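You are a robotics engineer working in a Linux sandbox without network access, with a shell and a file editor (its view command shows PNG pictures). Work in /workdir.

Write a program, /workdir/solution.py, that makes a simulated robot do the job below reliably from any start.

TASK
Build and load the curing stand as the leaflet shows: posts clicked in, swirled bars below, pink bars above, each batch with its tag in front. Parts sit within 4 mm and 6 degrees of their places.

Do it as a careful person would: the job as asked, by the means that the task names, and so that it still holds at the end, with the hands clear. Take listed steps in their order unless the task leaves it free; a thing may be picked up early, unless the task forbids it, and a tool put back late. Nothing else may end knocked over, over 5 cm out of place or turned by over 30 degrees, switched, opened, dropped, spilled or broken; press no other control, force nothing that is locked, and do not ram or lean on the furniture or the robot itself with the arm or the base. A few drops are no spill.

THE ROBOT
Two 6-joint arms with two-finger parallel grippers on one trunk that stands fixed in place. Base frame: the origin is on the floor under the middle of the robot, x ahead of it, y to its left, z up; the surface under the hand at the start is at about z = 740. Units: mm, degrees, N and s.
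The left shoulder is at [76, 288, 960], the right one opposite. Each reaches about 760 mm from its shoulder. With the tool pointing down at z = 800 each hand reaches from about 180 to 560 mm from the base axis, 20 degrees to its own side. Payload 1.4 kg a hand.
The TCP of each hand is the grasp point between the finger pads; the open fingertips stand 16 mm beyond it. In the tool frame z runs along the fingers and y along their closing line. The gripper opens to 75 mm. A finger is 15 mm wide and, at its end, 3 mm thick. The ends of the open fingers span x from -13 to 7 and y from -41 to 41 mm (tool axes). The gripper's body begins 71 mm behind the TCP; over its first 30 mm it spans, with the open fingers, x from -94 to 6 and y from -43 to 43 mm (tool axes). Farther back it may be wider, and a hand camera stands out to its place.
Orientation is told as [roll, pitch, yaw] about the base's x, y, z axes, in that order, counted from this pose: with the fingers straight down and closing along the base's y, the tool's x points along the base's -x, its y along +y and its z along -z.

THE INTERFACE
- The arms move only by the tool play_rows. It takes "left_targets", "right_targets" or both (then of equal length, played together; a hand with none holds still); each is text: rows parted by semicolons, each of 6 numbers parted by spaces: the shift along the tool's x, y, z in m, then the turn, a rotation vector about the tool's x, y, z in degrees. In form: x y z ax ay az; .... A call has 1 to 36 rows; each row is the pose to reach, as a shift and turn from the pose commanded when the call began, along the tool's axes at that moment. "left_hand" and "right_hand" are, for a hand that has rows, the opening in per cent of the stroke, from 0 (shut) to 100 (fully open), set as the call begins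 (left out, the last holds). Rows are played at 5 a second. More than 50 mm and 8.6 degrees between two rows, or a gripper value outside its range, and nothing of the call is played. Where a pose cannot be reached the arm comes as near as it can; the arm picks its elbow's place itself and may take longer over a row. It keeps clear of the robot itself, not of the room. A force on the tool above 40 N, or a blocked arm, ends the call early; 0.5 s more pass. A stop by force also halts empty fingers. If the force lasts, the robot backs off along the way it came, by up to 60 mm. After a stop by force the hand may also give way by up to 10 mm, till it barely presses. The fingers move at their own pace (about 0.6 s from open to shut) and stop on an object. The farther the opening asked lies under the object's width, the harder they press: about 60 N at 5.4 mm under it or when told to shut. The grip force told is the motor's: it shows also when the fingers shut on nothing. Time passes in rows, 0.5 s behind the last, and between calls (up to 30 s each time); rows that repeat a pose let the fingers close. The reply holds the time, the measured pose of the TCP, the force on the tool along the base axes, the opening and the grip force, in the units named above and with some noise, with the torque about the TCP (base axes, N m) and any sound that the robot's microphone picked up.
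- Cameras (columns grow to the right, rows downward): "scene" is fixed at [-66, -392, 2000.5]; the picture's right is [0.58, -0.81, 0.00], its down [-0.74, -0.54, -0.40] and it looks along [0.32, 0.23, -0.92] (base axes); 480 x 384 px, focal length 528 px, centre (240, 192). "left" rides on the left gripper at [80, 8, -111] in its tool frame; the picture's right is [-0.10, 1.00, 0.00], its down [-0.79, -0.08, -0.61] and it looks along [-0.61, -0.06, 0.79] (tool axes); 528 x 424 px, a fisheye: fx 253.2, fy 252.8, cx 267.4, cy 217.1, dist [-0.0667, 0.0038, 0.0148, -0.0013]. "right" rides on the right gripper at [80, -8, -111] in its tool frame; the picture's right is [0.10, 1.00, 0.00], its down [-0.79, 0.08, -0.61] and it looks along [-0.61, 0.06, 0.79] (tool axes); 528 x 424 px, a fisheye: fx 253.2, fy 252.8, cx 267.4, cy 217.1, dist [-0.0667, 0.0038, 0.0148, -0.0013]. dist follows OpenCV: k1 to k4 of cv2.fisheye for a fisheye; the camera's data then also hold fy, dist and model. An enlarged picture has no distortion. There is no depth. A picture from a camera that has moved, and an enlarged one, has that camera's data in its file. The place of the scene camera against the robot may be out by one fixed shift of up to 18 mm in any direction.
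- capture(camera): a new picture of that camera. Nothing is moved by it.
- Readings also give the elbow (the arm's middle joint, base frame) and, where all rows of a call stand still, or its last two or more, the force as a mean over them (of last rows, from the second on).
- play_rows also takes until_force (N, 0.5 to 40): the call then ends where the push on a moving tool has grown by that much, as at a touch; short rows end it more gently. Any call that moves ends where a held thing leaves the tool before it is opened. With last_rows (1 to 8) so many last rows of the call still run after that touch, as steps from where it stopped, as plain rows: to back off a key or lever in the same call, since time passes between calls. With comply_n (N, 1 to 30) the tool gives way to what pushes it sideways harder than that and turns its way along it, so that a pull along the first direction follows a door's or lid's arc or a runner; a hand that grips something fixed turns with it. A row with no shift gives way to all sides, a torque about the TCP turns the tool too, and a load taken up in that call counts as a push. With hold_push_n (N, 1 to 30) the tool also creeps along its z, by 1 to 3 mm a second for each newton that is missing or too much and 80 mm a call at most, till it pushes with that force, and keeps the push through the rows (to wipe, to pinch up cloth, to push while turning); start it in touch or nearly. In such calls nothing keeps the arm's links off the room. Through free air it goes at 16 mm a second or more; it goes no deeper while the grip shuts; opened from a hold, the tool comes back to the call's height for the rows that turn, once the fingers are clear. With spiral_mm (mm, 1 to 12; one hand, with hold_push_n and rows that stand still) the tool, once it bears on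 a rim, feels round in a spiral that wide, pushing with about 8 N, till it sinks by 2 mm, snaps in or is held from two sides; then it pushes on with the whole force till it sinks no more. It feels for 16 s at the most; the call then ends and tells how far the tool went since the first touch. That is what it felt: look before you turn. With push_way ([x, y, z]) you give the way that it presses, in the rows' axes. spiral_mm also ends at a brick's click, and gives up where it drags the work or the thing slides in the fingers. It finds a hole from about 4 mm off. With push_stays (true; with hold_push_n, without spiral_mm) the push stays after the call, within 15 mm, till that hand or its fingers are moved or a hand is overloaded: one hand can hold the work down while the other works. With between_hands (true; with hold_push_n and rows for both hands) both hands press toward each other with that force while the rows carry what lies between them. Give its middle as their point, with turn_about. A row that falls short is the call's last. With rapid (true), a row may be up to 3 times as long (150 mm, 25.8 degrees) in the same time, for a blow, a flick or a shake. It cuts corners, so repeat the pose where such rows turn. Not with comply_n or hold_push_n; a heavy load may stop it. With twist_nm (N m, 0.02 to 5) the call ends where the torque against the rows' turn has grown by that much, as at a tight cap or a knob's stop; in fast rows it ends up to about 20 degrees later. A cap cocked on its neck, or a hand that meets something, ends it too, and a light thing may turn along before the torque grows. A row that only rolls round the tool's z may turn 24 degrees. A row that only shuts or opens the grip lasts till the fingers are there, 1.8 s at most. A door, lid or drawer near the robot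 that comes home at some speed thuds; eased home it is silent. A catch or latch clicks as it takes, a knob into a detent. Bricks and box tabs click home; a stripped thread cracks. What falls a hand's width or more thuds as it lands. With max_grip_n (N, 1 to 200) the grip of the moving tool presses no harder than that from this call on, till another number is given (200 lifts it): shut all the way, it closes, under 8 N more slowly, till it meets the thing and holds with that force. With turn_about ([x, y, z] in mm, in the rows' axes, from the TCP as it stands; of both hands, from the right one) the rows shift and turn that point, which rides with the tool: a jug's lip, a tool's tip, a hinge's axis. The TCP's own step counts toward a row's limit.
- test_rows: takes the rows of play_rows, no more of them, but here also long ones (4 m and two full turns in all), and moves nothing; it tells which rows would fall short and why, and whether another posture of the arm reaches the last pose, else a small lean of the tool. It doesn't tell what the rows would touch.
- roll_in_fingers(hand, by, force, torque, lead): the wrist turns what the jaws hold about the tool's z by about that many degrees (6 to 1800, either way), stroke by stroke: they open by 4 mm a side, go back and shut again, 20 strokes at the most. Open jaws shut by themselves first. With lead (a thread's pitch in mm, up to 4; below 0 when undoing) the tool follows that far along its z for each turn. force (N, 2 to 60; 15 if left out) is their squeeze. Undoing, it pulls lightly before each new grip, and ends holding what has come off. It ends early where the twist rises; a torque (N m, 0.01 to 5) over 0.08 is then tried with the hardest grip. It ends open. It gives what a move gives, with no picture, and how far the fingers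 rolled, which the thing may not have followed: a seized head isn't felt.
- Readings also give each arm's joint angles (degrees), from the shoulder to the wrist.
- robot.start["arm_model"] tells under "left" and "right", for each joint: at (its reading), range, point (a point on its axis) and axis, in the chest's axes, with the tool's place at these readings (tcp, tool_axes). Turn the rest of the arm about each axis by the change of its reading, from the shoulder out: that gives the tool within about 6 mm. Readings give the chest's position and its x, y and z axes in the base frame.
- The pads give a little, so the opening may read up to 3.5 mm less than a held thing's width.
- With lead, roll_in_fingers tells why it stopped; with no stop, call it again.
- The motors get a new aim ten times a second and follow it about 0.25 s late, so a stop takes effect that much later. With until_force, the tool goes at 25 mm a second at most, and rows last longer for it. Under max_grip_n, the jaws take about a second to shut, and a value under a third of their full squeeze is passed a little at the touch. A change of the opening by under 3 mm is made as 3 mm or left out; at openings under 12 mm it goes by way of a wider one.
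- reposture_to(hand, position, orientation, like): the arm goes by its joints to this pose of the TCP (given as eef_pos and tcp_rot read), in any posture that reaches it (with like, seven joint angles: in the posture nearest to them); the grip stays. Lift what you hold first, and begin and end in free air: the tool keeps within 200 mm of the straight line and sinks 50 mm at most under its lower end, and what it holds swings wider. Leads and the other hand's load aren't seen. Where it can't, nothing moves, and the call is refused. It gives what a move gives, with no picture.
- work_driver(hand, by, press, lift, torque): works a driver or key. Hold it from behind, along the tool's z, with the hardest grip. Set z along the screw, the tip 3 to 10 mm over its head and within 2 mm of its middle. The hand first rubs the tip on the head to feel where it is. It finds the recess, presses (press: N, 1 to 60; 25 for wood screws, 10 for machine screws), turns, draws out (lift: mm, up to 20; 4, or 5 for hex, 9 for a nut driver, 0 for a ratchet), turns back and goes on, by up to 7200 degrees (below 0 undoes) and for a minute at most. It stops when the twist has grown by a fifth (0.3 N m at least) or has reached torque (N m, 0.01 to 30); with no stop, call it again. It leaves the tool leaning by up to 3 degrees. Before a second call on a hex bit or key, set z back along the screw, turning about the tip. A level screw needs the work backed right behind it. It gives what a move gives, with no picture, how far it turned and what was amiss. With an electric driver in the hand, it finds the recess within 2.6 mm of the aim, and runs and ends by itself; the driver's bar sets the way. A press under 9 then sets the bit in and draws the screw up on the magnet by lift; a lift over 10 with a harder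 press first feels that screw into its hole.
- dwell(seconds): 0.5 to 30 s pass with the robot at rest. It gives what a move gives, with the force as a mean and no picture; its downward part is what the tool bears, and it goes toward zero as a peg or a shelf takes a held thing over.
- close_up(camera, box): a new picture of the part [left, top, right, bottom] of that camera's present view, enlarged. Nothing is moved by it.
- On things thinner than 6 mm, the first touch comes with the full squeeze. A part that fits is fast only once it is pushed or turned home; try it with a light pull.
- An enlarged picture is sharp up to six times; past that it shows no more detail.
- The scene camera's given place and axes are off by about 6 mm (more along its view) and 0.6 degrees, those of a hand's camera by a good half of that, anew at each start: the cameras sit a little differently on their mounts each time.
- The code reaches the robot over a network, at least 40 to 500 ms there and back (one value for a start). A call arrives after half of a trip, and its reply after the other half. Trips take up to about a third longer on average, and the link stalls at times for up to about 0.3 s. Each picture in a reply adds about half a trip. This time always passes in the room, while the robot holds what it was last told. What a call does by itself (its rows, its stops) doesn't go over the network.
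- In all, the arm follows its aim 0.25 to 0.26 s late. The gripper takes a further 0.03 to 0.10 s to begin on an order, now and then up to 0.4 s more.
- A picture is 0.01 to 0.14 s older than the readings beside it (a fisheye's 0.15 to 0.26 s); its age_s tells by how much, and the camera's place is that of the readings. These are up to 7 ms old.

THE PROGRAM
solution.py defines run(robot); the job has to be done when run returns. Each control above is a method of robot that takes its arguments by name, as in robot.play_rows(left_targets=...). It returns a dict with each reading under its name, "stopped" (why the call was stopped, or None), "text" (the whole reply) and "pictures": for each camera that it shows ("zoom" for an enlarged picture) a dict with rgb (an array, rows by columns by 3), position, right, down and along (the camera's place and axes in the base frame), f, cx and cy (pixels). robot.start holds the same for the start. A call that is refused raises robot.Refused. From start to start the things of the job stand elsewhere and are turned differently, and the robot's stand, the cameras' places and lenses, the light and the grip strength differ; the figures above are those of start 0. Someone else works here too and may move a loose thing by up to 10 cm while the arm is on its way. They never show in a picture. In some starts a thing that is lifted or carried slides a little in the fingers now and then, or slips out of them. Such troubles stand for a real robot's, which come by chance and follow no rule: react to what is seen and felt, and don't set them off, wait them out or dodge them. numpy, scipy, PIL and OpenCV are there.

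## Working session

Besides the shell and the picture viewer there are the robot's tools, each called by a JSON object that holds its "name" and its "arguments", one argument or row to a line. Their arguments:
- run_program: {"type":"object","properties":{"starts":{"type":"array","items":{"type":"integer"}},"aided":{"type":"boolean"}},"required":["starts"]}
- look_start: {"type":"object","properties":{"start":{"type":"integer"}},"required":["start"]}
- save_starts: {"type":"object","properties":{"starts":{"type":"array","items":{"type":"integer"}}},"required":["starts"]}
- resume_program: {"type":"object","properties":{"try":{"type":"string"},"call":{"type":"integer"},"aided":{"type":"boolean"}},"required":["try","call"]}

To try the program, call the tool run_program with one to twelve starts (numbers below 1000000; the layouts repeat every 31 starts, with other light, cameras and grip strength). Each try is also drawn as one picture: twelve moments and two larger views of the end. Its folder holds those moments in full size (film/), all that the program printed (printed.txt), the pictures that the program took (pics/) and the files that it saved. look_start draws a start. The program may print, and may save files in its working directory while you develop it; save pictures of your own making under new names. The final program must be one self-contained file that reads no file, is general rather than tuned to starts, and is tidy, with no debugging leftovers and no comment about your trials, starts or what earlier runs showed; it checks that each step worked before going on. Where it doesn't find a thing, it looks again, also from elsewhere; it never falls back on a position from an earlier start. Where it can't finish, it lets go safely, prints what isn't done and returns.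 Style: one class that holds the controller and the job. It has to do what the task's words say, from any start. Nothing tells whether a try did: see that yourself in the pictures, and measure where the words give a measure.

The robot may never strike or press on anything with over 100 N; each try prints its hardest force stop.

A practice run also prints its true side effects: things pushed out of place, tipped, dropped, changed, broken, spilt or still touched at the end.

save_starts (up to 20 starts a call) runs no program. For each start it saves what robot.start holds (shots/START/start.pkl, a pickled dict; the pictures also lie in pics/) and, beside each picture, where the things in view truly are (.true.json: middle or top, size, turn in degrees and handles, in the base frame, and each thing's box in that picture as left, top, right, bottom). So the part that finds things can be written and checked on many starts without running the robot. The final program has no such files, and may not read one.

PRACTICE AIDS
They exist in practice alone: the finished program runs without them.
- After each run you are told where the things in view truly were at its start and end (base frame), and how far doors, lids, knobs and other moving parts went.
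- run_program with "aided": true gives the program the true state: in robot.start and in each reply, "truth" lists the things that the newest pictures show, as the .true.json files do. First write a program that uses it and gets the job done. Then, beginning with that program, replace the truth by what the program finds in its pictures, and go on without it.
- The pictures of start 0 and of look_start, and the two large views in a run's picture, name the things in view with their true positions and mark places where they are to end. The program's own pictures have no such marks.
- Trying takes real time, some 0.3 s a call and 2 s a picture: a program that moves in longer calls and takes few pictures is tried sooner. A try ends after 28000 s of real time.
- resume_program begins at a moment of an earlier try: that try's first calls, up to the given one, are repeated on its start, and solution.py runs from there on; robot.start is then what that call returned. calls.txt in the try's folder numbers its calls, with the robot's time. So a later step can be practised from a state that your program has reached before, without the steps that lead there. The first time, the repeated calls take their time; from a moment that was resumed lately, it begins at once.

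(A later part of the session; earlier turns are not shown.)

```bash
cd /workdir && ls && wc -l parts/* && cat parts/a_geometry.py parts/b_models.py
```

```text
__pycache__
an1.py
an2.py
an3.py
build.sh
core.py
ctl0.py
dev.py
dry.py
dry.sh
ed.py
exp1.py
kin.py
lg.sh
lib0.py
log6.pkl
mont.py
off.py
parts
pics
pulses.pkl
runs
shots
solution.py
st.py
start0
t1.py
t2.py
t3.py
t4.py
t5.py
t6.py
v
v1.py
v10.py
v11.py
v2.py
v3.py
v4.py
v5.py
v6.py
v7.py
v8.py
v9.py
vis0.py
w1.py
w2.py
w3.py
  124 parts/a_geometry.py
  319 parts/b_models.py
  344 parts/c_seeing.py
  208 parts/d_moving.py
   81 parts/e_job.py
  251 parts/f_job.py
 1327 total
"""Builds and loads the soap curing stand in the leaflet's order.

The hand cameras fit outline models of the parts.  A Kalman filter learns from these fits how far
each arm truly is from its readings, and every part is steered to its seat by sight.
Units are mm, degrees and N; poses are 4 x 4 matrices in the base frame.
"""
import re
from functools import lru_cache
from itertools import islice, product
from types import SimpleNamespace as Bag

import cv2
import numpy as np
from scipy.spatial.transform import Rotation

TABLE = 740.0
SIDE = {'left': 1, 'right': -1}
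DOWN = np.diag([-1.0, 1.0, -1.0])
JOINT_LOW, JOINT_HIGH = np.array([-120, -60, 30, -86, -84, -115]), np.array([120, 110, 165, 86, 84, 115])


# ---------------------------------------------------------------- poses and arm geometry

def rx(a):
    c, s = np.cos(np.radians(a)), np.sin(np.radians(a))
    return np.array([[1, 0, 0], [0, c, -s], [0, s, c]])


def ry(a):
    c, s = np.cos(np.radians(a)), np.sin(np.radians(a))
    return np.array([[c, 0, s], [0, 1, 0], [-s, 0, c]])


def rz(a):
    c, s = np.cos(np.radians(a)), np.sin(np.radians(a))
    return np.array([[c, -s, 0], [s, c, 0], [0, 0, 1]])


def pose(p=(0, 0, 0), R=np.eye(3)):
    T = np.eye(4)
    T[:3, :3], T[:3, 3] = R, p
    return T


def inv(T):
    return pose(-T[:3, :3].T @ T[:3, 3], T[:3, :3].T)


def apply(T, points):
    return np.asarray(points, float) @ T[:3, :3].T + T[:3, 3]


def nudged(T, step):
    """T shifted, and turned about its own origin, by a step given in the outer frame's axes."""
    return pose(T[:3, 3] + step[:3], Rotation.from_rotvec(step[3:], degrees=True).as_matrix() @ T[:3, :3])


def offset(A, B):
    """The step that nudges A to B."""
    return np.r_[B[:3, 3] - A[:3, 3], Rotation.from_matrix(B[:3, :3] @ A[:3, :3].T).as_rotvec(degrees=True)]


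def raised(T, height):
    return pose((0, 0, height)) @ T


def heading(T):
    return np.degrees(np.arctan2(T[1, 0], T[0, 0]))


def unit(v):
    return v / (np.linalg.norm(v, axis=-1, keepdims=True) + 1e-12)


def tool_turn(yaw=0.0, tilt=0.0):
    """Fingers down, then swung ahead by tilt about their closing line, then turned by yaw."""
    return rz(yaw) @ ry(-tilt) @ DOWN


def shoulder(hand):
    return np.array([60.0, 300.0 * SIDE[hand], 960.0])


def chain(hand, q):
    """The tool's pose and the Jacobian (mm and degrees per degree) at the six joint angles q."""
    A = rz(q[0])
    B = A @ ry(q[1])
    C = B @ ry(q[2] - 90)
    D = C @ ry(q[3] - 90)
    R = D @ rx(q[4]) @ rz(q[5]) @ DOWN
    links = [shoulder(hand), A @ [20, 0, 0], B @ [0, 0, 264], C @ [245, 0, 60], D @ [0, 0, -74], np.zeros(3)]
    points = np.cumsum(links, 0)
    tcp = points[-1] + R @ [44, 0, 166.3]
    axes = np.array([A[:, 2], A[:, 1], A[:, 1], A[:, 1], D[:, 0], -R[:, 2]])
    return pose(tcp, R), np.c_[np.radians(np.cross(axes, tcp - points)), axes].T


def joints(hand, T, least_bend=0.0):
    """The joint angles that bring the tool to T, or as near as an arm with that bend at the elbow comes."""
    R = T[:3, :3]
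    wrist = T[:3, 3] - R @ [44, 0, 166.3] - shoulder(hand)
    swing = np.degrees(np.arctan2(wrist[1], wrist[0]))
    M = rz(-swing) @ R @ DOWN
    pitch = np.degrees(np.arctan2(M[0, 2], M[2, 2]))
    v = rz(-swing) @ wrist + ry(pitch) @ [0, 0, 74] - [20, 0, 0]
    upper, fore = 264.0, np.hypot(245, 60)
    bend = np.arccos(np.clip((v[0] ** 2 + v[2] ** 2 - upper ** 2 - fore ** 2) / (2 * upper * fore), -1, 1))
    bend = max(bend, np.radians(least_bend))
    lift = np.degrees(np.arctan2(v[0], v[2]) - np.arctan2(fore * np.sin(bend), upper + fore * np.cos(bend)))
    elbow = np.degrees(bend + np.arctan2(60, 245))
    return np.array([swing, lift, elbow, pitch + 180 - lift - elbow,
                     np.degrees(np.arcsin(-M[1, 2])), np.degrees(np.arctan2(M[1, 0], M[1, 1]))])


def friction(q):
    """Degrees by which each joint trails its command; the shoulder's share grows with its load."""
    reach = 20 + 264 * np.sin(np.radians(q[1])) + 252 * np.sin(np.radians(q[1] + q[2] - 14))
    return np.array([0.45, 0.25 + 0.0026 * reach, 0.9, 0.78, 0.68, 0.68])


def joint_margin(q):
    """Degrees left to the nearest end of a joint's useful range."""
    return min((q - JOINT_LOW).min(), (JOINT_HIGH - q).min())


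# ---------------------------------------------------------------- shapes of the parts

# Colour weights under which an outline is a step down from inside to outside; ANY takes every step.
WOOD, DARK_WOOD, PINK = (1.2, 0.3, -1.0), (1.0, -0.9, -0.6), (1.0, -2.0, 1.0)
BRIGHT, DARK, ANY = (0.4, 0.4, 0.2), (-0.4, -0.4, -0.2), (0.0, 0.0, 0.0)

# A shelf's origin is under the middle of its frame; y runs along it and the tag holder is at -x.
SHELF_TOP, POCKET_FLOOR = 17.0, 8.0
POCKETS = 48.0 * (np.arange(6) - 2.5)
HOLES = [(44.0 * i, 156.0 * j) for i in (1, -1) for j in (1, -1)]
SLOT_X, SLOT_FLOOR = -65.5, 5.0
# Bars, tags and the rack have their origin in the middle; half sizes:
BAR, TAG, RACK = np.array([41.5, 14.0, 30.0]), np.array([1.5, 25.0, 18.0]), np.array([20.0, 170.0, 9.0])
RACK_POSTS, RACK_TAGS = (-75.0, -25.0, 25.0, 75.0), (-135.0, 135.0)
# A post's origin is the middle of its lower shoulder.
POST_RADIUS, POST_BODY, PEG_RADIUS, PEG_UP, PEG_DOWN = 8.0, 86.0, 4.0, 22.0, 14.0


def inside(points, T, boxes, grow=0.0):
    """Which points lie in one of the boxes of a body at T."""
    local = apply(inv(T), points)[:, None]
    return ((local > boxes[:, 0] - grow) & (local < boxes[:, 1] + grow)).all(2).any(1)


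def solids(bodies):
    """The boxes of bodies, each given as (pose, boxes), by their middles, axes and half sizes."""
    rows = [(apply(T, (low + high) / 2), T[:3, :3], (high - low) / 2) for T, boxes in bodies for low, high in boxes]
    return tuple(map(np.array, zip(*rows)))


def gap(points, obstacles, enough=20.0):
    """How far the points stay from the solids; below zero inside one."""
    middles, axes, halves = obstacles
    span = np.einsum('nij,nj->ni', np.abs(axes), halves) + enough
    near = ((middles + span > points.min(0)) & (middles - span < points.max(0))).all(1)
    if not near.any():
        return enough
    points = points[points[:, 2] < (middles + span)[near, 2].max()]
    beyond = np.abs((points - middles[near, None]) @ axes[near]) - halves[near, None]
    return np.maximum(np.maximum(beyond[..., 0], beyond[..., 1]), beyond[..., 2]).min(initial=enough)


def lattice(low, high, step):
    axes = [np.linspace(a, b, int(np.ceil((b - a) / step)) + 1) for a, b in zip(low, high)]
    return np.stack(np.meshgrid(*axes, indexing='ij'), -1).reshape(-1, 3)


def skin(low, high, step):
    points = lattice(low, high, step)
    return points[(np.isclose(points, low) | np.isclose(points, high)).any(1)]


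def line(a, b, outward, colour, step=4.0):
    """Outline samples, a row each: point, tangent, outward direction, colour weights."""
    a, b = np.array(a, float), np.array(b, float)
    n = max(1, round(np.linalg.norm(b - a) / step))
    points = a + ((np.arange(n) + 0.5) / n)[:, None] * (b - a)
    return np.c_[points, np.tile(np.r_[unit(b - a), outward, colour], (n, 1))]


def arc(centre, radius, angles, sense, colour):
    out = np.c_[np.cos(np.radians(angles)), np.sin(np.radians(angles)), 0 * angles]
    return np.c_[centre + radius * out, np.cross([0, 0, 1], out), sense * out, np.tile(colour, (len(out), 1))]


def shelf_outline(green):
    top, rows = SHELF_TOP, []
    for s in (-1, 1):
        rows += [line((57, 2 * s, top), (57, 168 * s, top), (1, 0, 0), WOOD),
                 line((-57, 36 * s, top), (-57, 168 * s, top), (-1, 0, 0), WOOD),
                 line((-72, 33 * s, top), (-59, 33 * s, top), (0, s, 0), WOOD),
                 line((-74, 0, top), (-74, 31 * s, top), (-1, 0, 0), WOOD),
                 line((SLOT_X + 2.15 * s, -24, top), (SLOT_X + 2.15 * s, 24, top), (-s, 0, 0), WOOD)]
        for a, b in ((-54, -34), (34, 54)) if green else ((-54, 54),):
            rows.append(line((a, 170 * s, top), (b, 170 * s, top), (0, s, 0), WOOD))
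        if not green:
            rows.append(line((-41, 136 * s, top), (41, 136 * s, top), (0, -s, 0), WOOD))
        for y in POCKETS:
            rows.append(line((44 * s, y - 13, top), (44 * s, y + 13, top), (-s, 0, 0), WOOD))
            rows += [line((23 * s + 6 * t, y - 10, 8), (23 * s + 6 * t, y + 10, 8), (t, 0, 0), WOOD) for t in (-1, 1)]
        for k, (a, b) in product(range(-2, 3), ((-41, -33), (-12, 12), (33, 41))):
            rows.append(line((a, 48 * k + 8 * s, 16.7), (b, 48 * k + 8 * s, 16.7), (0, s, 0), WOOD))
    rows += [arc((x, y, top), 4.8 if green else 4.3, np.arange(0.0, 360, 36), -1, WOOD) for x, y in HOLES]
    return np.vstack(rows)


def box_outline(half, eye, colour, crease, step=3.0):
    """The edges of a box that show from eye; a crease steps down from the upper face to the side."""
    rows = []
    for along, si, sj in product(range(3), (-1, 1), (-1, 1)):
        i, j = [k for k in range(3) if k != along]
        ni, nj, t = si * np.eye(3)[i], sj * np.eye(3)[j], np.eye(3)[along]
        middle = (ni + nj) * (half - 0.15)
        facing = unit(eye - middle) @ np.c_[ni, nj]
        spacing = step / max(np.linalg.norm(np.cross(t, unit(eye - middle))), 0.15)
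        ends = middle - t * max(half[along] - 2, 0.5), middle + t * max(half[along] - 2, 0.5)
        if facing.min() < 0 < facing.max():
            rows.append(line(*ends, ni + nj, colour, spacing))
        elif facing.min() > 0.1 and crease is not None and j == 2:
            rows.append(line(*ends, ni - nj, crease, spacing))
    return np.vstack(rows)


def post_outline(eye):
    toward = np.degrees(np.arctan2(eye[1], eye[0]))
    rows = [arc((0, 0, 0), POST_RADIUS, toward + np.arange(-60.0, 61, 12), 1, ANY)]
    for s, (radius, a, b) in product((-1, 1), ((POST_RADIUS, 2, POST_BODY - 2), (PEG_RADIUS, -PEG_DOWN + 4, -2),
                                               (PEG_RADIUS, POST_BODY + 6, POST_BODY + PEG_UP - 4))):
        out = rz(toward + s * np.degrees(np.arccos(min(1.0, radius / np.hypot(*eye[:2])))))[:, 0]
        rows.append(line(radius * out + [0, 0, a], radius * out + [0, 0, b], out, ANY, 2.5))
    return np.vstack(rows)


def finger_outline(opening):
    rows, y = [], opening / 2
    for s in (-1, 1):
        rows += [line((6.0, s * (y + 2.45), 12), (6.3, s * (y + 6.5), -12), (0, s, 0), DARK, 1.5),
                 line((7.0, s * (y + 9.5), -22), (7.0, s * (y + 17.9), -42), (0, s, 0), DARK, 2),
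                 line((-14.6, s * y, 6), (-30.4, s * y, -18), (0, -s, 0), DARK, 1.5),
                 line((4.4, s * (y + 0.7), 16), (4.4, s * (y + 2.0), 16), (0, 0, 1), DARK, 0.25)]
    return np.vstack(rows)


def hand_boxes(opening):
    """The gripper and its camera as boxes (low corner, high corner) in the tool frame."""
    steps = ((16, 0, -16, 4.5), (0, -16, -28, 7), (-16, -38, -45, 16), (-38, -50, -65, 22), (-50, -70, -94, 22))
    boxes = [((back, min(s * opening / 2, s * (opening / 2 + thick)), rear),
              (7, max(s * opening / 2, s * (opening / 2 + thick)), front))
             for front, rear, back, thick in steps for s in (-1, 1)]
    return np.array(boxes + [((-94, -45, -220), (7, 45, -60))], float)


@lru_cache(maxsize=64)
def hand_points(opening):
    """Points on the skin of the gripper, its camera and the wrist, in the tool frame."""
    points = [skin((-94, -45, -100), (7, 45, -66), 15), skin((-80, -36, -230), (-8, 36, -110), 40),
              skin((66, -24, -130), (98, 24, -101), 13), skin((10, -15, -140), (60, 15, -110), 15)]
    for z, s in product((16, 8, 0, -10, -20, -30, -40, -50, -58), (-1, 1)):
        back = np.interp(-z, (-16, 38, 53, 58), (-9, -45, -70, -94))
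        thick = np.interp(-z, (-16, 14, 50), (2.5, 6.8, 24.5))
        points += [lattice((back, s * y, z), (4.5 if z > 12 else 7, s * y, z), 10) for y in (opening / 2, opening / 2 + thick)]
    return np.vstack(points)


PAD = np.array([-5.0, 0.0, 6.0])        # the middle of the finger pads in the tool frame
# The trunk and the shoulders, which the arms keep out of by their readings.
ROBOT = solids([(np.eye(4), np.array([((-300, -440, 0), (165, 440, 857)), ((-50, 230, 856), (126, 370, 1060)),
                                      ((-50, -370, 856), (126, -230, 1060))], float))])
SHELF_BOXES = np.array(
    [((50.5 * s - 6.5, -136, 0), (50.5 * s + 6.5, 136, 17)) for s in (-1, 1)]
    + [((-57, 153 * s - 17, 0), (57, 153 * s + 17, 17)) for s in (-1, 1)]
    + [((23 * s - 6, -136, 0), (23 * s + 6, 136, 8)) for s in (-1, 1)]
    + [((-44, 48 * k - 8, 8), (44, 48 * k + 8, 16.7)) for k in range(-2, 3)] + [((-74, -33, 0), (-57, 33, 17))], float)
SHELF_OUTLINE = {'bottom shelf': shelf_outline(False), 'green shelf': shelf_outline(True)}
BOXES = {'bottom shelf': SHELF_BOXES, 'green shelf': SHELF_BOXES, 'rack': np.array([(-RACK, RACK)]),
         'swirled bar': np.array([(-BAR, BAR)]), 'pink bar': np.array([(-BAR, BAR)]),
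         'swirl tag': np.array([(-TAG, TAG)]), 'rose tag': np.array([(-TAG, TAG)]),
         'post': np.array([((-7, -7, 0), (7, 7, POST_BODY)), ((-3, -3, POST_BODY), (3, 3, POST_BODY + PEG_UP))], float)}


def outline(kind, eye):
    """The outline samples of a part as seen from eye, both in the part's own frame."""
    if kind in SHELF_OUTLINE:
        return SHELF_OUTLINE[kind]
    if kind == 'post':
        return post_outline(eye)
    return box_outline(BOXES[kind][0, 1], eye, *{
        'rack': (DARK_WOOD, None, 4.0), 'pink bar': (PINK, BRIGHT), 'swirled bar': (ANY, ANY),
        'rose tag': (PINK, None, 2.0), 'swirl tag': (ANY, None, 2.0)}[kind])


def crosses(points, eye, boxes, grow, start=0.0):
    """Which sight lines from the points to the eye run through a box, from start mm along them on."""
    way = eye - points
    length = np.linalg.norm(way, axis=1)
    way = way / length[:, None]
    way[np.abs(way) < 1e-9] = 1e-9
    hit = np.zeros(len(points), bool)
    for low, high in boxes:
        a, b = (low - grow - points) / way, (high + grow - points) / way
        enter, leave = np.minimum(a, b).max(1), np.maximum(a, b).min(1)
        hit |= (enter < leave) & (leave > start) & (enter < length)
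    return hit


# ---------------------------------------------------------------- pictures

def project(lens, X):
    """Pixels of points given in the camera's frame."""
    x, y, z = X[..., 0], X[..., 1], X[..., 2]
    if lens.get('model') == 'fisheye':
        radius = np.hypot(x, y) + 1e-9
        angle = np.arctan2(radius, z)
        scale = angle * np.polyval(np.r_[lens['dist'][::-1], 1.0], angle ** 2) / radius
    else:
        scale = 1 / np.maximum(z, 1e-3)
    return np.stack([lens['cx'] + lens['f'] * x * scale, lens['cy'] + lens.get('fy', lens['f']) * y * scale], -1) - 0.5


def sample(image, pixels):
    pixels = np.clip(pixels, -1, 2000).astype(np.float32)
    return cv2.remap(image, pixels[..., 0], pixels[..., 1], cv2.INTER_LINEAR, borderMode=cv2.BORDER_REPLICATE)


def pixels_of(view, points):
    return project(view.lens, apply(inv(view.tool @ view.mount), points))


def in_picture(view, points):
    X = apply(inv(view.tool @ view.mount), points)
    uv = project(view.lens, X)
    height, width = view.image.shape[:2]
    return (uv > 3).all(1) & (uv < [width - 4, height - 4]).all(1) & (unit(X)[:, 2] > np.cos(np.radians(61)))


def edge_steps(view, rows, reach):
    """Scans across each outline sample (base frame), reach pixels either way at every half pixel.

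    Returns the colour steps met, and how each sample's place on its scan changes with its place in space."""
    X = rows[:, :3]
    uv = pixels_of(view, X)
    slope = np.stack([pixels_of(view, X + d) - uv for d in 0.01 * np.eye(3)], 1) / 0.01
    tangent = unit(np.einsum('nk,nkp->np', rows[:, 3:6], slope))
    normal = np.c_[-tangent[:, 1], tangent[:, 0]]
    normal *= np.where(np.einsum('nk,nkp,np->n', rows[:, 6:9], slope, normal) < 0, -1, 1)[:, None]
    across = uv[:, None] + np.arange(-reach - 1, reach + 1.01, 0.5)[None, :, None] * normal[:, None]
    profile = sum(sample(view.image, across + k * tangent[:, None]) for k in (-1, 0, 1)) / 3
    drop, colour = profile[:, :-2] - profile[:, 2:], rows[:, 9:12]
    any_step = np.sqrt((drop ** 2).mean(2) + 1.5 * (drop[..., 0] - drop[..., 2]) ** 2)
    steps = np.where(colour.any(1)[:, None], np.einsum('nsc,nc->ns', drop, colour), any_step)
    return steps, np.einsum('nkp,np->nk', slope, normal)


def peaks(steps):
    inner = steps[:, 1:-1]
    return np.where((inner >= steps[:, :-2]) & (inner >= steps[:, 2:]), np.maximum(inner, 0), 0)


def nearest_edges(steps):
    """How many pixels each sample lies outside its edge, and a weight for that finding."""
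    peak, n = peaks(steps), np.arange(len(steps))
    reach = (peak.shape[1] - 1) / 4
    s = np.linspace(-reach, reach, peak.shape[1])
    best = np.argmax(np.sqrt(peak) * np.exp(-0.4 * (s / reach) ** 2), 1)
    before, here, after = (steps[n, best + k] for k in range(3))
    error = -s[best] - 0.5 * np.clip(0.5 * (before - after) / np.minimum(before - 2 * here + after, -1e-6), -1, 1)
    return error, np.clip((peak[n, best] - 3) / 6, 0, 1) / (1 + (3 * error / reach) ** 2)


def consensus(steps, J, cov):
    """The change, of those that cov allows, which lays most samples on edges; J gives pixels per change."""
    steps, J = steps[::len(J) // 300 + 1], J[::len(J) // 300 + 1]
    peak = peaks(steps)
    peak = np.pad(peak / (peak + 10), ((0, 0), (8, 8))).astype(np.float32)
    chance, root, n = np.random.default_rng(0), np.linalg.cholesky(cov), np.arange(len(J))
    best = np.zeros((1, len(cov)))
    for scale, blur, count in ((1.5, 5, 1500), (0.5, 4, 60), (0.25, 3, 40), (0.1, 2, 30), (0.04, 1.5, 20)):
        s = np.arange(-12, 13)
        merit = np.max([np.roll(peak, k, 1) * w for k, w in zip(s, np.exp(-0.5 * (s / blur) ** 2))], 0)
        trials = np.r_[best, best.repeat(count, 0) + scale * chance.standard_normal((count * len(best), len(cov)))]
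        place = np.clip(np.round(2 * trials @ (J @ root).T).astype(int) + peak.shape[1] // 2, 0, peak.shape[1] - 1)
        score = merit[n, place].mean(1) - 0.002 * (trials ** 2).sum(1)
        best = trials[np.argsort(-score)[:16]]
    return root @ best[0]


def improvement(steps, J, prior, so_far):
    """One robust Gauss-Newton step, and the covariance that it leaves."""
    error, weight = nearest_edges(steps)
    cov = np.linalg.inv(prior + J.T @ (J * weight[:, None]))
    return -cov @ (prior @ so_far + J.T @ (weight * error)), cov


def borne_out(steps):
    """How well each sample has an edge within about a pixel, from 0 to 1."""
    peak = peaks(steps)
    s = (np.arange(peak.shape[1]) - peak.shape[1] // 2) / 2
    return (np.clip((peak - 3) / 6, 0, 1) * np.clip(2 - np.abs(s), 0, 1)).max(1)


def lever(points, origin, gradient):
    """The gradient with respect to a step (shift and turn) of the body that carries the points."""
    return np.c_[gradient, np.radians(np.cross(points - origin, gradient))]


def placed(T, rows):
    R = T[:3, :3].T
    return np.c_[apply(T, rows[:, :3]), rows[:, 3:6] @ R, rows[:, 6:9] @ R, rows[:, 9:]]


def balanced(rgb):
    """The picture scaled so that the grey of table and floor reads 128."""
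    image = cv2.GaussianBlur(rgb.astype(np.float32), (0, 0), 0.6)
    dots = image[::4, ::4].reshape(-1, 3)
    dots = dots[(dots.mean(1) > 75) & (dots.max(1) < 250)]
    grey = np.median(dots, 0)
    for _ in range(3):
        tint = np.ptp(np.log(np.maximum(dots, 1) / grey), axis=1)
        grey = np.median(dots[tint < np.median(tint)], 0)
    return image * (128 / grey).astype(np.float32)


def unlike_table(colours):
    """From 0 for the table's plain grey to 1 for what is coloured, dark or white."""
    light = colours.mean(-1)
    return np.clip(np.max([np.ptp(colours, axis=-1) / (0.12 * light.clip(20)) - 0.5, (85 - light) / 20, (light - 185) / 20], 0), 0, 1)


def soap_kind(colours):
    """Which soap has a top face of these colours, if any."""
    if len(colours) < 20:
        return None
    if (colours @ PINK > 0.15 * colours.mean(1)).mean() > 0.7:
        return 'pink bar'
    if (colours @ [1, 0, -1] > 20).mean() > 0.35 and colours.mean(1).std() > 18:
        return 'swirled bar'
    return None
```

```bash
cd /workdir && cat parts/c_seeing.py
```

```text
# ---------------------------------------------------------------- the controller and the job

# What the filter holds for an arm: joint offsets, their change with reach and height, a shift of the
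# shoulder, a turn of the tool, and a rest that holds only near the latest picture.
ARM_SPREAD = np.r_[0.7, [2.0] * 5, [0.3] * 6, 2, 2, 3, [0.3] * 3, [1.3] * 3, [0.3] * 3]
ARM_STATES = len(ARM_SPREAD)
LYING = np.array([1, 1, 0.003, 0.001, 0.001, 0.2])      # relative freedom of a thing on a level support
MAP_STEP = 2.0
STIFFNESS = np.array([80, 80, 80, 12, 12, 12])          # of the joints, in N m per radian
PULSE_GAIN = 0.6        # a pulse moves a joint by this share of what it asks beyond the friction
LOST_AIM = np.diag(np.array([3, 3, 3, 0.7, 0.7, 0.7]) ** 2)     # doubt about the commanded pose at the start or after a stop
REACHES = (22, 5, 4, 3, 2, 2, 2)        # pixels scanned in the rounds of a fit; the first is a rough search

REST = {hand: pose((300, 420 * SIDE[hand], 970), DOWN) for hand in SIDE}
# How a part is handled: its width between the fingers, its weight, the grip's height in its frame and force, how far
# the fingers rise to clear it, how deep it sits, how far its underside lies below its origin, the room wanted round the
# fingers, the miss allowed over its seat, and how far it may be off when seen anew.
BAR_STYLE = Bag(width=28, weight=1.3, height=13, force=30, clear=42, depth=9, foot=BAR[2], room=4,
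                slack=np.array([0.9, 0.7, 2.5, 1.5, 1.2, 0.6]), spread=2.5 * LYING * [1, 1, 100, 100, 100, 4])
TAG_STYLE = Bag(width=50, weight=0, height=13, force=15, clear=34, depth=12, foot=TAG[2], room=2.5,
                slack=np.array([0.3, 0.4, 2.5, 1.5, 1.5, 0.5]), spread=(1.5, 1.5, 0.7, 0.3, 3, 1.5))
STYLES = {'swirled bar': BAR_STYLE, 'pink bar': BAR_STYLE, 'swirl tag': TAG_STYLE, 'rose tag': TAG_STYLE,
          'post': Bag(width=16, weight=0.15, height=POST_BODY - 18, force=200, clear=60, depth=PEG_DOWN, foot=PEG_DOWN, room=4,
                      slack=np.array([0.3, 0.3, 2.5, 1.2, 1.2, 4]), spread=(1.5, 1.5, 0.5, 1, 1, 0.01)),
          'green shelf': Bag(width=16, weight=2.0, height=14, force=200, clear=30, depth=PEG_UP, foot=0, room=1.5,
                             slack=np.array([0.45, 0.45, 2.5, 0.6, 1.2, 0.2]), spread=None)}
GRASP_SLACK = np.array([1.0, 1.0, 2.0, 1.5, 1.5, 1.2])
HOVER = 4.0


class Trouble(Exception):
    """A step did not work out."""


class Job:
    def __init__(self, robot):
        self.robot, self.reply = robot, robot.start
        self.aim = {hand: self.reading(hand) for hand in SIDE}
        self.nominal_mount = {hand: inv(self.reading(hand)) @ self.camera_pose(robot.start['pictures'][hand])
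                              for hand in SIDE}
        self.mount = dict(self.nominal_mount)
        self.last_look = dict(self.aim)
        self.aim_doubt = {hand: LOST_AIM for hand in SIDE}
        self.stickiness = {hand: np.array([0.15, 0.05, 0, 0, 0, 0]) for hand in SIDE}
        self.parts, self.table = [], Bag(T=np.eye(4))
        self.bottom, self.green, self.rack = self.marks = [
            self.new_part(kind) for kind in ('bottom shelf', 'green shelf', 'rack')]
        self.state = np.zeros(2 * ARM_STATES + 6 * len(self.marks))
        self.cov = np.diag(np.r_[ARM_SPREAD, ARM_SPREAD, np.zeros(6 * len(self.marks))] ** 2)
        self.keep_out = [(np.eye(4), np.array([((0, -2000, 0), (2000, 2000, TABLE - 1))]))]

    def new_part(self, kind, T=None):
        """T is the part's pose, grip its pose in the hand that holds it, seat its pose on the base that it sits in."""
        self.parts.append(Bag(kind=kind, T=T, hand=None, grip=None, base=None, seat=None, number=len(self.parts)))
        return self.parts[-1]

    # ------------------------------------------------------------ where the hands truly are

    def reading(self, hand):
        turn = Rotation.from_euler('xyz', self.reply[hand + '_tcp_rot'], degrees=True).as_matrix()
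        return pose(self.reply[hand + '_eef_pos'], turn @ DOWN)

    def angles(self, hand):
        swing, lift, _, elbow, pitch, sway, roll = self.reply[hand + '_joint angles']
        return np.array([-SIDE[hand] * swing, lift, elbow, pitch, SIDE[hand] * (sway - 90), SIDE[hand] * roll])

    def opening(self, hand):
        return self.reply[hand + '_opening']

    @staticmethod
    def camera_pose(picture):
        u, _, vt = np.linalg.svd(np.c_[picture['right'], picture['down'], picture['along']])
        return pose(picture['position'], u @ vt)

    def arm_states(self, hand):
        return np.arange(ARM_STATES) + ARM_STATES * (hand == 'right')

    def mark_states(self, mark):
        return np.arange(6) + 2 * ARM_STATES + 6 * mark.number

    def error_rows(self, hand, read):
        """The matrix that turns the filter's state into the step from a read pose to the true one."""
        J = chain(hand, joints(hand, read))[1]
        reach = (np.hypot(*(read[:2, 3] - shoulder(hand)[:2])) - 400) / 150
        rows = np.zeros((6, len(self.state)))
        rows[:, self.arm_states(hand)] = np.c_[J, J[:, 1:4] * reach, J[:, 1:4] * (read[2, 3] - 900) / 100,
                                               np.eye(6)[:, :3], np.eye(6)[:, 3:] @ read[:3, :3], np.eye(6)]
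        return rows

    def true_pose(self, hand, read=None):
        read = self.reading(hand) if read is None else read
        return nudged(read, self.error_rows(hand, read) @ self.state)

    def read_pose(self, hand, T):
        """What the arm reads when the tool is truly at T."""
        read = T
        for _ in range(3):
            read = nudged(read, offset(self.true_pose(hand, read), T))
        return read

    def doubt(self, mark, spread, afresh=False):
        """Widens the filter's doubt about a landmark's pose; afresh drops all it knew of it."""
        k = self.mark_states(mark)
        if afresh:
            self.cov[k], self.cov[:, k] = 0, 0
        self.cov[k, k] += np.asarray(spread) ** 2

    # ------------------------------------------------------------ seeing

    def view_from(self, hand, picture):
        read = self.reading(hand)
        return Bag(hand=hand, read=read, tool=self.true_pose(hand), mount=self.mount[hand], opening=self.opening(hand),
                   image=balanced(picture['rgb']), lens={k: v for k, v in picture.items() if k != 'rgb'})

    def capture(self, hand):
        return self.view_from(hand, self.robot.capture(camera=hand)['pictures'][hand])

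    def look(self, hand):
        view = self.capture(hand)
        self.register(view)
        return view

    def calibrate(self, views):
        """Finds where a camera sits on its hand from the outline of the fingers."""
        nominal = mount = self.nominal_mount[views[0].hand]
        prior = np.diag(np.array([3, 2, 4, 0.25, 0.25, 0.25]) ** -2.0)
        for reach in (12, 9, 6, 3, 2, 2):
            bare = [Bag(image=view.image, lens=view.lens, tool=np.eye(4), mount=mount) for view in views]
            steps, J = map(np.concatenate, zip(*(self.scan(b, placed(inv(mount), finger_outline(view.opening)), mount, reach)
                                                 for b, view in zip(bare, views))))
            mount = nudged(mount, improvement(steps, -J, prior, offset(nominal, mount))[0])
        self.mount[views[0].hand] = mount
        for view in views:
            view.mount = mount

    def pose_in(self, view, part):
        if part.hand is None:
            return part.T
        return (view.tool if part.hand == view.hand else self.true_pose(part.hand)) @ part.grip

    def clear_sight(self, view, points, own=None, behind=0.0):
        """Which points show in the view, not hidden by the hand or by a part other than own."""
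        eye = (view.tool @ view.mount)[:3, 3]
        clear = in_picture(view, points)
        covers = [(view.tool, hand_boxes(view.opening), 1.5)]
        covers += [(self.pose_in(view, part), BOXES[part.kind], 1.5) for part in self.parts
                   if part is not own and part.T is not None and own is not False and not hasattr(view, 'alone')]
        for T, boxes, grow in covers:
            back = inv(T)
            clear[clear] = ~crosses(apply(back, points[clear]), apply(back, eye), boxes, grow, behind)
        return clear

    def showing(self, view, part, T):
        """The samples of a part's outline, in its own frame, that the view shows with the part at T."""
        eye = apply(inv(T), (view.tool @ view.mount)[:3, 3])
        rows = outline(part.kind, eye)
        if part.kind in SHELF_OUTLINE:
            rows = rows[~crosses(rows[:, :3], eye, SHELF_BOXES, -0.4)]
        return rows[self.clear_sight(view, apply(T, rows[:, :3]), part, 3.0)]

    @staticmethod
    def scan(view, rows, T, reach):
        """The colour steps across outline samples placed at T, and their pixels' gradients for a step of T."""
        rows = placed(T, rows)
        steps, gradient = edge_steps(view, rows, reach)
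        return steps, lever(rows[:, :3], T[:3, 3], gradient)

    def fit(self, views, part, start, spread):
        """The part's pose by its outline, and the share of that outline which the pictures bear out."""
        T, support, cov = start, 0.0, np.diag(np.asarray(spread, float) ** 2)
        for k, reach in enumerate(REACHES):
            if k in (0, 1, 3):
                shown = [(view, rows) for view in views for rows in [self.showing(view, part, T)] if len(rows)]
            if sum(len(rows) for _, rows in shown) < 12:
                return start, 0.0
            steps, J = map(np.concatenate, zip(*(self.scan(view, rows, T, reach) for view, rows in shown)))
            if k == 0:
                T = nudged(T, consensus(steps, J, cov))
            else:
                T = nudged(T, improvement(steps, J, np.linalg.inv(cov), offset(start, T))[0])
                support = borne_out(steps).mean()
        return T, support

    def top_view(self, view, grid):
        """The view laid onto a grid of points, and where the hand and the picture's rim leave it clear."""
        coarse = grid[::2, ::2]
        clear = self.clear_sight(view, coarse.reshape(-1, 3), False).reshape(coarse.shape[:2]).astype(np.uint8)
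        return (cv2.GaussianBlur(sample(view.image, pixels_of(view, grid)), (0, 0), 0.6),
                cv2.erode(clear, None).repeat(2, 0).repeat(2, 1)[:len(grid), :grid.shape[1]])

    def search(self, views, kind, start, span, turns, count=1):
        """The likeliest poses of a level part within span (x, y) of start, by the outline of its top."""
        rows = placed(pose(R=start[:3, :3]), outline(kind, start[2, :3] * 1e5 + 1e-3))
        rows = rows[rows[:, 2] > rows[:, 2].max() - 2]
        wooden = kind in SHELF_OUTLINE or kind == 'rack'
        radius = int(np.linalg.norm(rows[:, :2], axis=1).max() / MAP_STEP) + 5
        xs, ys = (np.arange(-n, n + 1) * MAP_STEP for n in np.array(span) // MAP_STEP + radius)
        grid = np.stack(np.meshgrid(xs, ys, [rows[:, 2].mean()], indexing='ij'), -1)[:, :, 0] + start[:3, 3]
        edges, seen, tint = 0, 1e-3, np.ones(grid.shape[:2])
        for view in views:
            top, clear = self.top_view(view, grid)
            slope = np.gradient(top, axis=0) + 1j * np.gradient(top, axis=1)
            if wooden:
                step = -slope @ rows[0, 9:]
            else:
                step = (slope ** 2).mean(2) + 1.5 * (slope[..., 0] - slope[..., 2]) ** 2
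                tint = np.minimum(tint, np.where(clear, unlike_table(top), 1))
            weight = clear * unit((view.tool @ view.mount)[:3, 3] - grid)[..., 2] ** 4
            edges, seen = edges + weight * step / (np.abs(step) + (12 if wooden else 30)), seen + weight
        edges, tint = edges / seen, cv2.morphologyEx(tint, cv2.MORPH_CLOSE, np.ones((5, 5)))
        field = cv2.GaussianBlur(np.dstack([edges.real, edges.imag, tint * (seen > 2e-3)]).astype(np.float32), (0, 0), 0.8)
        scores = []
        for turn in turns:
            turned = placed(pose(R=rz(turn)), rows)
            out = unit(turned[:, 6:8])
            way = (out @ [1, 1j]) ** (1 if wooden else 2)
            kernel = np.zeros((2 * radius + 1, 2 * radius + 1, 3), np.float32)
            for shift, value in ((0, np.c_[way.real, way.imag, 0 * way.real]), (-3, [0, 0, 1.5 * (not wooden)]), (4, [0, 0, -1.5 * (not wooden)])):
                np.add.at(kernel, tuple(np.round((turned[:, :2] + shift * out).T / MAP_STEP).astype(int) + radius), value)
            scores.append(cv2.matchTemplate(field, kernel, cv2.TM_CCORR))
        best, which, poses = np.max(scores, 0), np.argmax(scores, 0), []
        for _ in range(count):
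            i, j = np.unravel_index(best.argmax(), best.shape)
            poses.append(nudged(start, np.r_[xs[i + radius], ys[j + radius], 0, 0, 0, turns[which[i, j]]]))
            best[max(i - 4, 0):i + 5, max(j - 4, 0):j + 5] = -np.inf
        return poses

    def register(self, view, guesses=None):
        """Fits the landmarks in a view and updates the filter with them; says which bore the fit out."""
        hand, near = view.hand, self.arm_states(view.hand)[-6:]
        keep = np.exp(-np.linalg.norm(offset(self.last_look[hand], view.read) * [1, 1, 1, 3, 3, 3]) / 120 - 0.03)
        self.last_look[hand] = view.read
        self.state[near] *= keep
        self.cov[near] *= keep
        self.cov[:, near] *= keep
        self.cov[near, near] += (1 - keep ** 2) * ARM_SPREAD[-6:] ** 2
        marks = [mark for mark in self.marks if mark.T is not None and mark.hand is None]
        for mark in marks:
            self.doubt(mark, 0.15 * LYING)
        while True:
            G = np.vstack([self.error_rows(hand, view.read)] + [np.eye(len(self.state))[self.mark_states(m)] for m in marks])
            before = G @ self.cov @ G.T + np.diag(np.r_[0.15, 0.15, 0.15, 0.06, 0.06, 0.06, [0.05] * 3, [0.02] * 3][
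                np.r_[:6, np.tile(np.arange(6, 12), len(marks))]] ** 2)
            step, after, support = self.align(view, marks, guesses or {}, before)
            poor = [mark for mark, share in zip(marks, support) if share < 0.3]
            if not poor:
                break
            marks = [mark for mark in marks if not any(mark is p for p in poor)]
        gain = self.cov @ G.T @ np.linalg.inv(before)
        self.state += gain @ step
        self.cov -= gain @ (before - after) @ gain.T
        for mark in self.marks:
            k = self.mark_states(mark)
            if mark is self.bottom and mark.T is not None:
                self.table.T = nudged(mark.T, self.state[k] * [1, 1, 0, 0, 0, 1]) @ inv(mark.T) @ self.table.T
            if mark.T is not None:
                mark.T, self.state[k] = nudged(mark.T, self.state[k]), 0
        for part in self.parts[len(self.marks):]:
            if part.base is not None:
                part.T = part.base.T @ part.seat
        view.tool = nudged(view.read, G[:6] @ (self.state - gain @ step) + step[:6])
        view.support = {mark.kind: share for mark, share in zip(marks, support)}

    def align(self, view, marks, guesses, before):
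        """The steps of the tool and the landmarks that best explain a view, their covariance and support."""
        expected, prior = self.error_rows(view.hand, view.read) @ self.state, np.linalg.inv(before)
        step = np.concatenate([np.zeros(6)] + [offset(m.T, guesses.get(m.kind, m.T)) for m in marks])
        for k, reach in enumerate((9, 7, 5) + REACHES[1:] if guesses else REACHES):
            view.tool = nudged(view.read, expected + step[:6])
            poses = [nudged(mark.T, step[6 * i + 6:6 * i + 12]) for i, mark in enumerate(marks)]
            if k in (0, 1, 3):
                shown = [self.showing(view, mark, T) for mark, T in zip(marks, poses)]
            used = [i for i, rows in enumerate(shown) if len(rows) >= 25]
            if not used:
                return 0 * step, before, [0.0] * len(marks)
            scans = [self.scan(view, shown[i], poses[i], reach) for i in used]
            steps, own = map(np.concatenate, zip(*scans))
            owner = np.repeat(used, [len(shown[i]) for i in used])
            arms = np.array([T[:3, 3] - view.tool[:3, 3] for T in poses])[owner]
            J = np.hstack([-own - np.c_[0 * arms, np.radians(np.cross(arms, own[:, :3]))]]
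                          + [own * (owner == i)[:, None] for i in range(len(marks))])
            if reach == REACHES[0]:
                step = step + consensus(steps, J, before)
            else:
                change, after = improvement(steps, J, prior, step)
                step = step + change
        return step, after, [borne_out(steps)[owner == i].mean() if i in used else 0.0 for i in range(len(marks))]

    def colours(self, views, T, points):
        """The colours, from all views that show them, of points given in the frame T."""
        points = apply(T, points)
        return np.concatenate([sample(v.image, pixels_of(v, points)[None])[0][self.clear_sight(v, points, False)]
                               for v in views])

    def find_shelves(self, view):
        """Poses for the shelves that a view shows well, told apart by their end blocks."""
        guesses = {}
        ends = [(x, y, SHELF_TOP) for x in range(-24, 25, 8) for y in (-158, -150, 150, 158)]
        for T in self.search([view], 'green shelf', pose((380, 0, TABLE)), (220, 260), np.arange(-21, 22, 3), 14):
            T, support = self.fit([view], self.green, T, [4, 4, 5, 2, 2, 1.5])
            dots = self.colours([view], T, ends)
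            for kind, fits in (('green shelf', dots[:, 1] > dots[:, 0] + 12), ('bottom shelf', dots[:, 0] > dots[:, 2] + 45)):
                if len(dots) < 7 or support < 0.45 or fits.mean() < 0.75:
                    continue
                score = support * len(self.showing(view, self.green, T)) ** 0.5
                if score > guesses.get(kind, (0, None))[0]:
                    guesses[kind] = score, T
        return {kind: T for kind, (_, T) in guesses.items()}

    def adopt(self, view, guesses):
        """Registers a view from guessed poses; a landmark that is new or far from its place starts afresh."""
        for mark in self.marks:
            if mark.kind in guesses:
                T = guesses[mark.kind]
                allowed = 8 + 4 * np.sqrt((lambda G: (G @ self.cov @ G.T).diagonal())(self.error_rows(view.hand, view.read))[:3].sum())
                if mark.T is None or np.linalg.norm(offset(mark.T, T)[:2]) > allowed:
                    mark.T = pose((*T[:2, 3], TABLE + (RACK[2] if mark is self.rack else 0)), rz(heading(T)))
                    self.doubt(mark, 50 * LYING, afresh=True)
        self.register(view, guesses)

    def find_rack(self, view):
        start = pose((*apply(self.bottom.T, (120, 0, 0))[:2], TABLE + RACK[2]))
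        fits = [self.fit([view], self.rack, T, 9 * LYING) for T in self.search([view], 'rack', start, (70, 120), np.arange(-15, 16, 2), 4)]
        T, support = max(fits, key=lambda fit: fit[1])
        return {'rack': T} if support > 0.5 else {}

    def occupied(self, points, but=None):
        """Whether one of the points lies in a known part."""
        return any(inside(points, part.T, BOXES[part.kind]).any() for part in self.parts
                   if part is not but and part.T is not None and part.hand is None)

    def bar_candidates(self, views, start, span, count):
        """(support, kind, pose) of what looks like a bar on the table and is no known part, best first."""
        found, top = [], lattice((-35, -9, 30), (35, 9, 30), 6)
        for T in self.search(views, 'swirled bar', start, span, np.arange(-90, 90, 6), count):
            if self.occupied(apply(T, lattice(8 - BAR, BAR - 8, 12))) or soap_kind(self.colours(views, T, top)) is None:
                continue
            T, support = self.fit(views, Bag(kind='swirled bar'), T, 2.5 * LYING * [1, 1, 1, 1, 1, 5])
            kind = soap_kind(self.colours(views, T, top))
            if kind and support > 0.66:
                found.append((support, kind, T))
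        return sorted(found, key=lambda item: -item[0])
```

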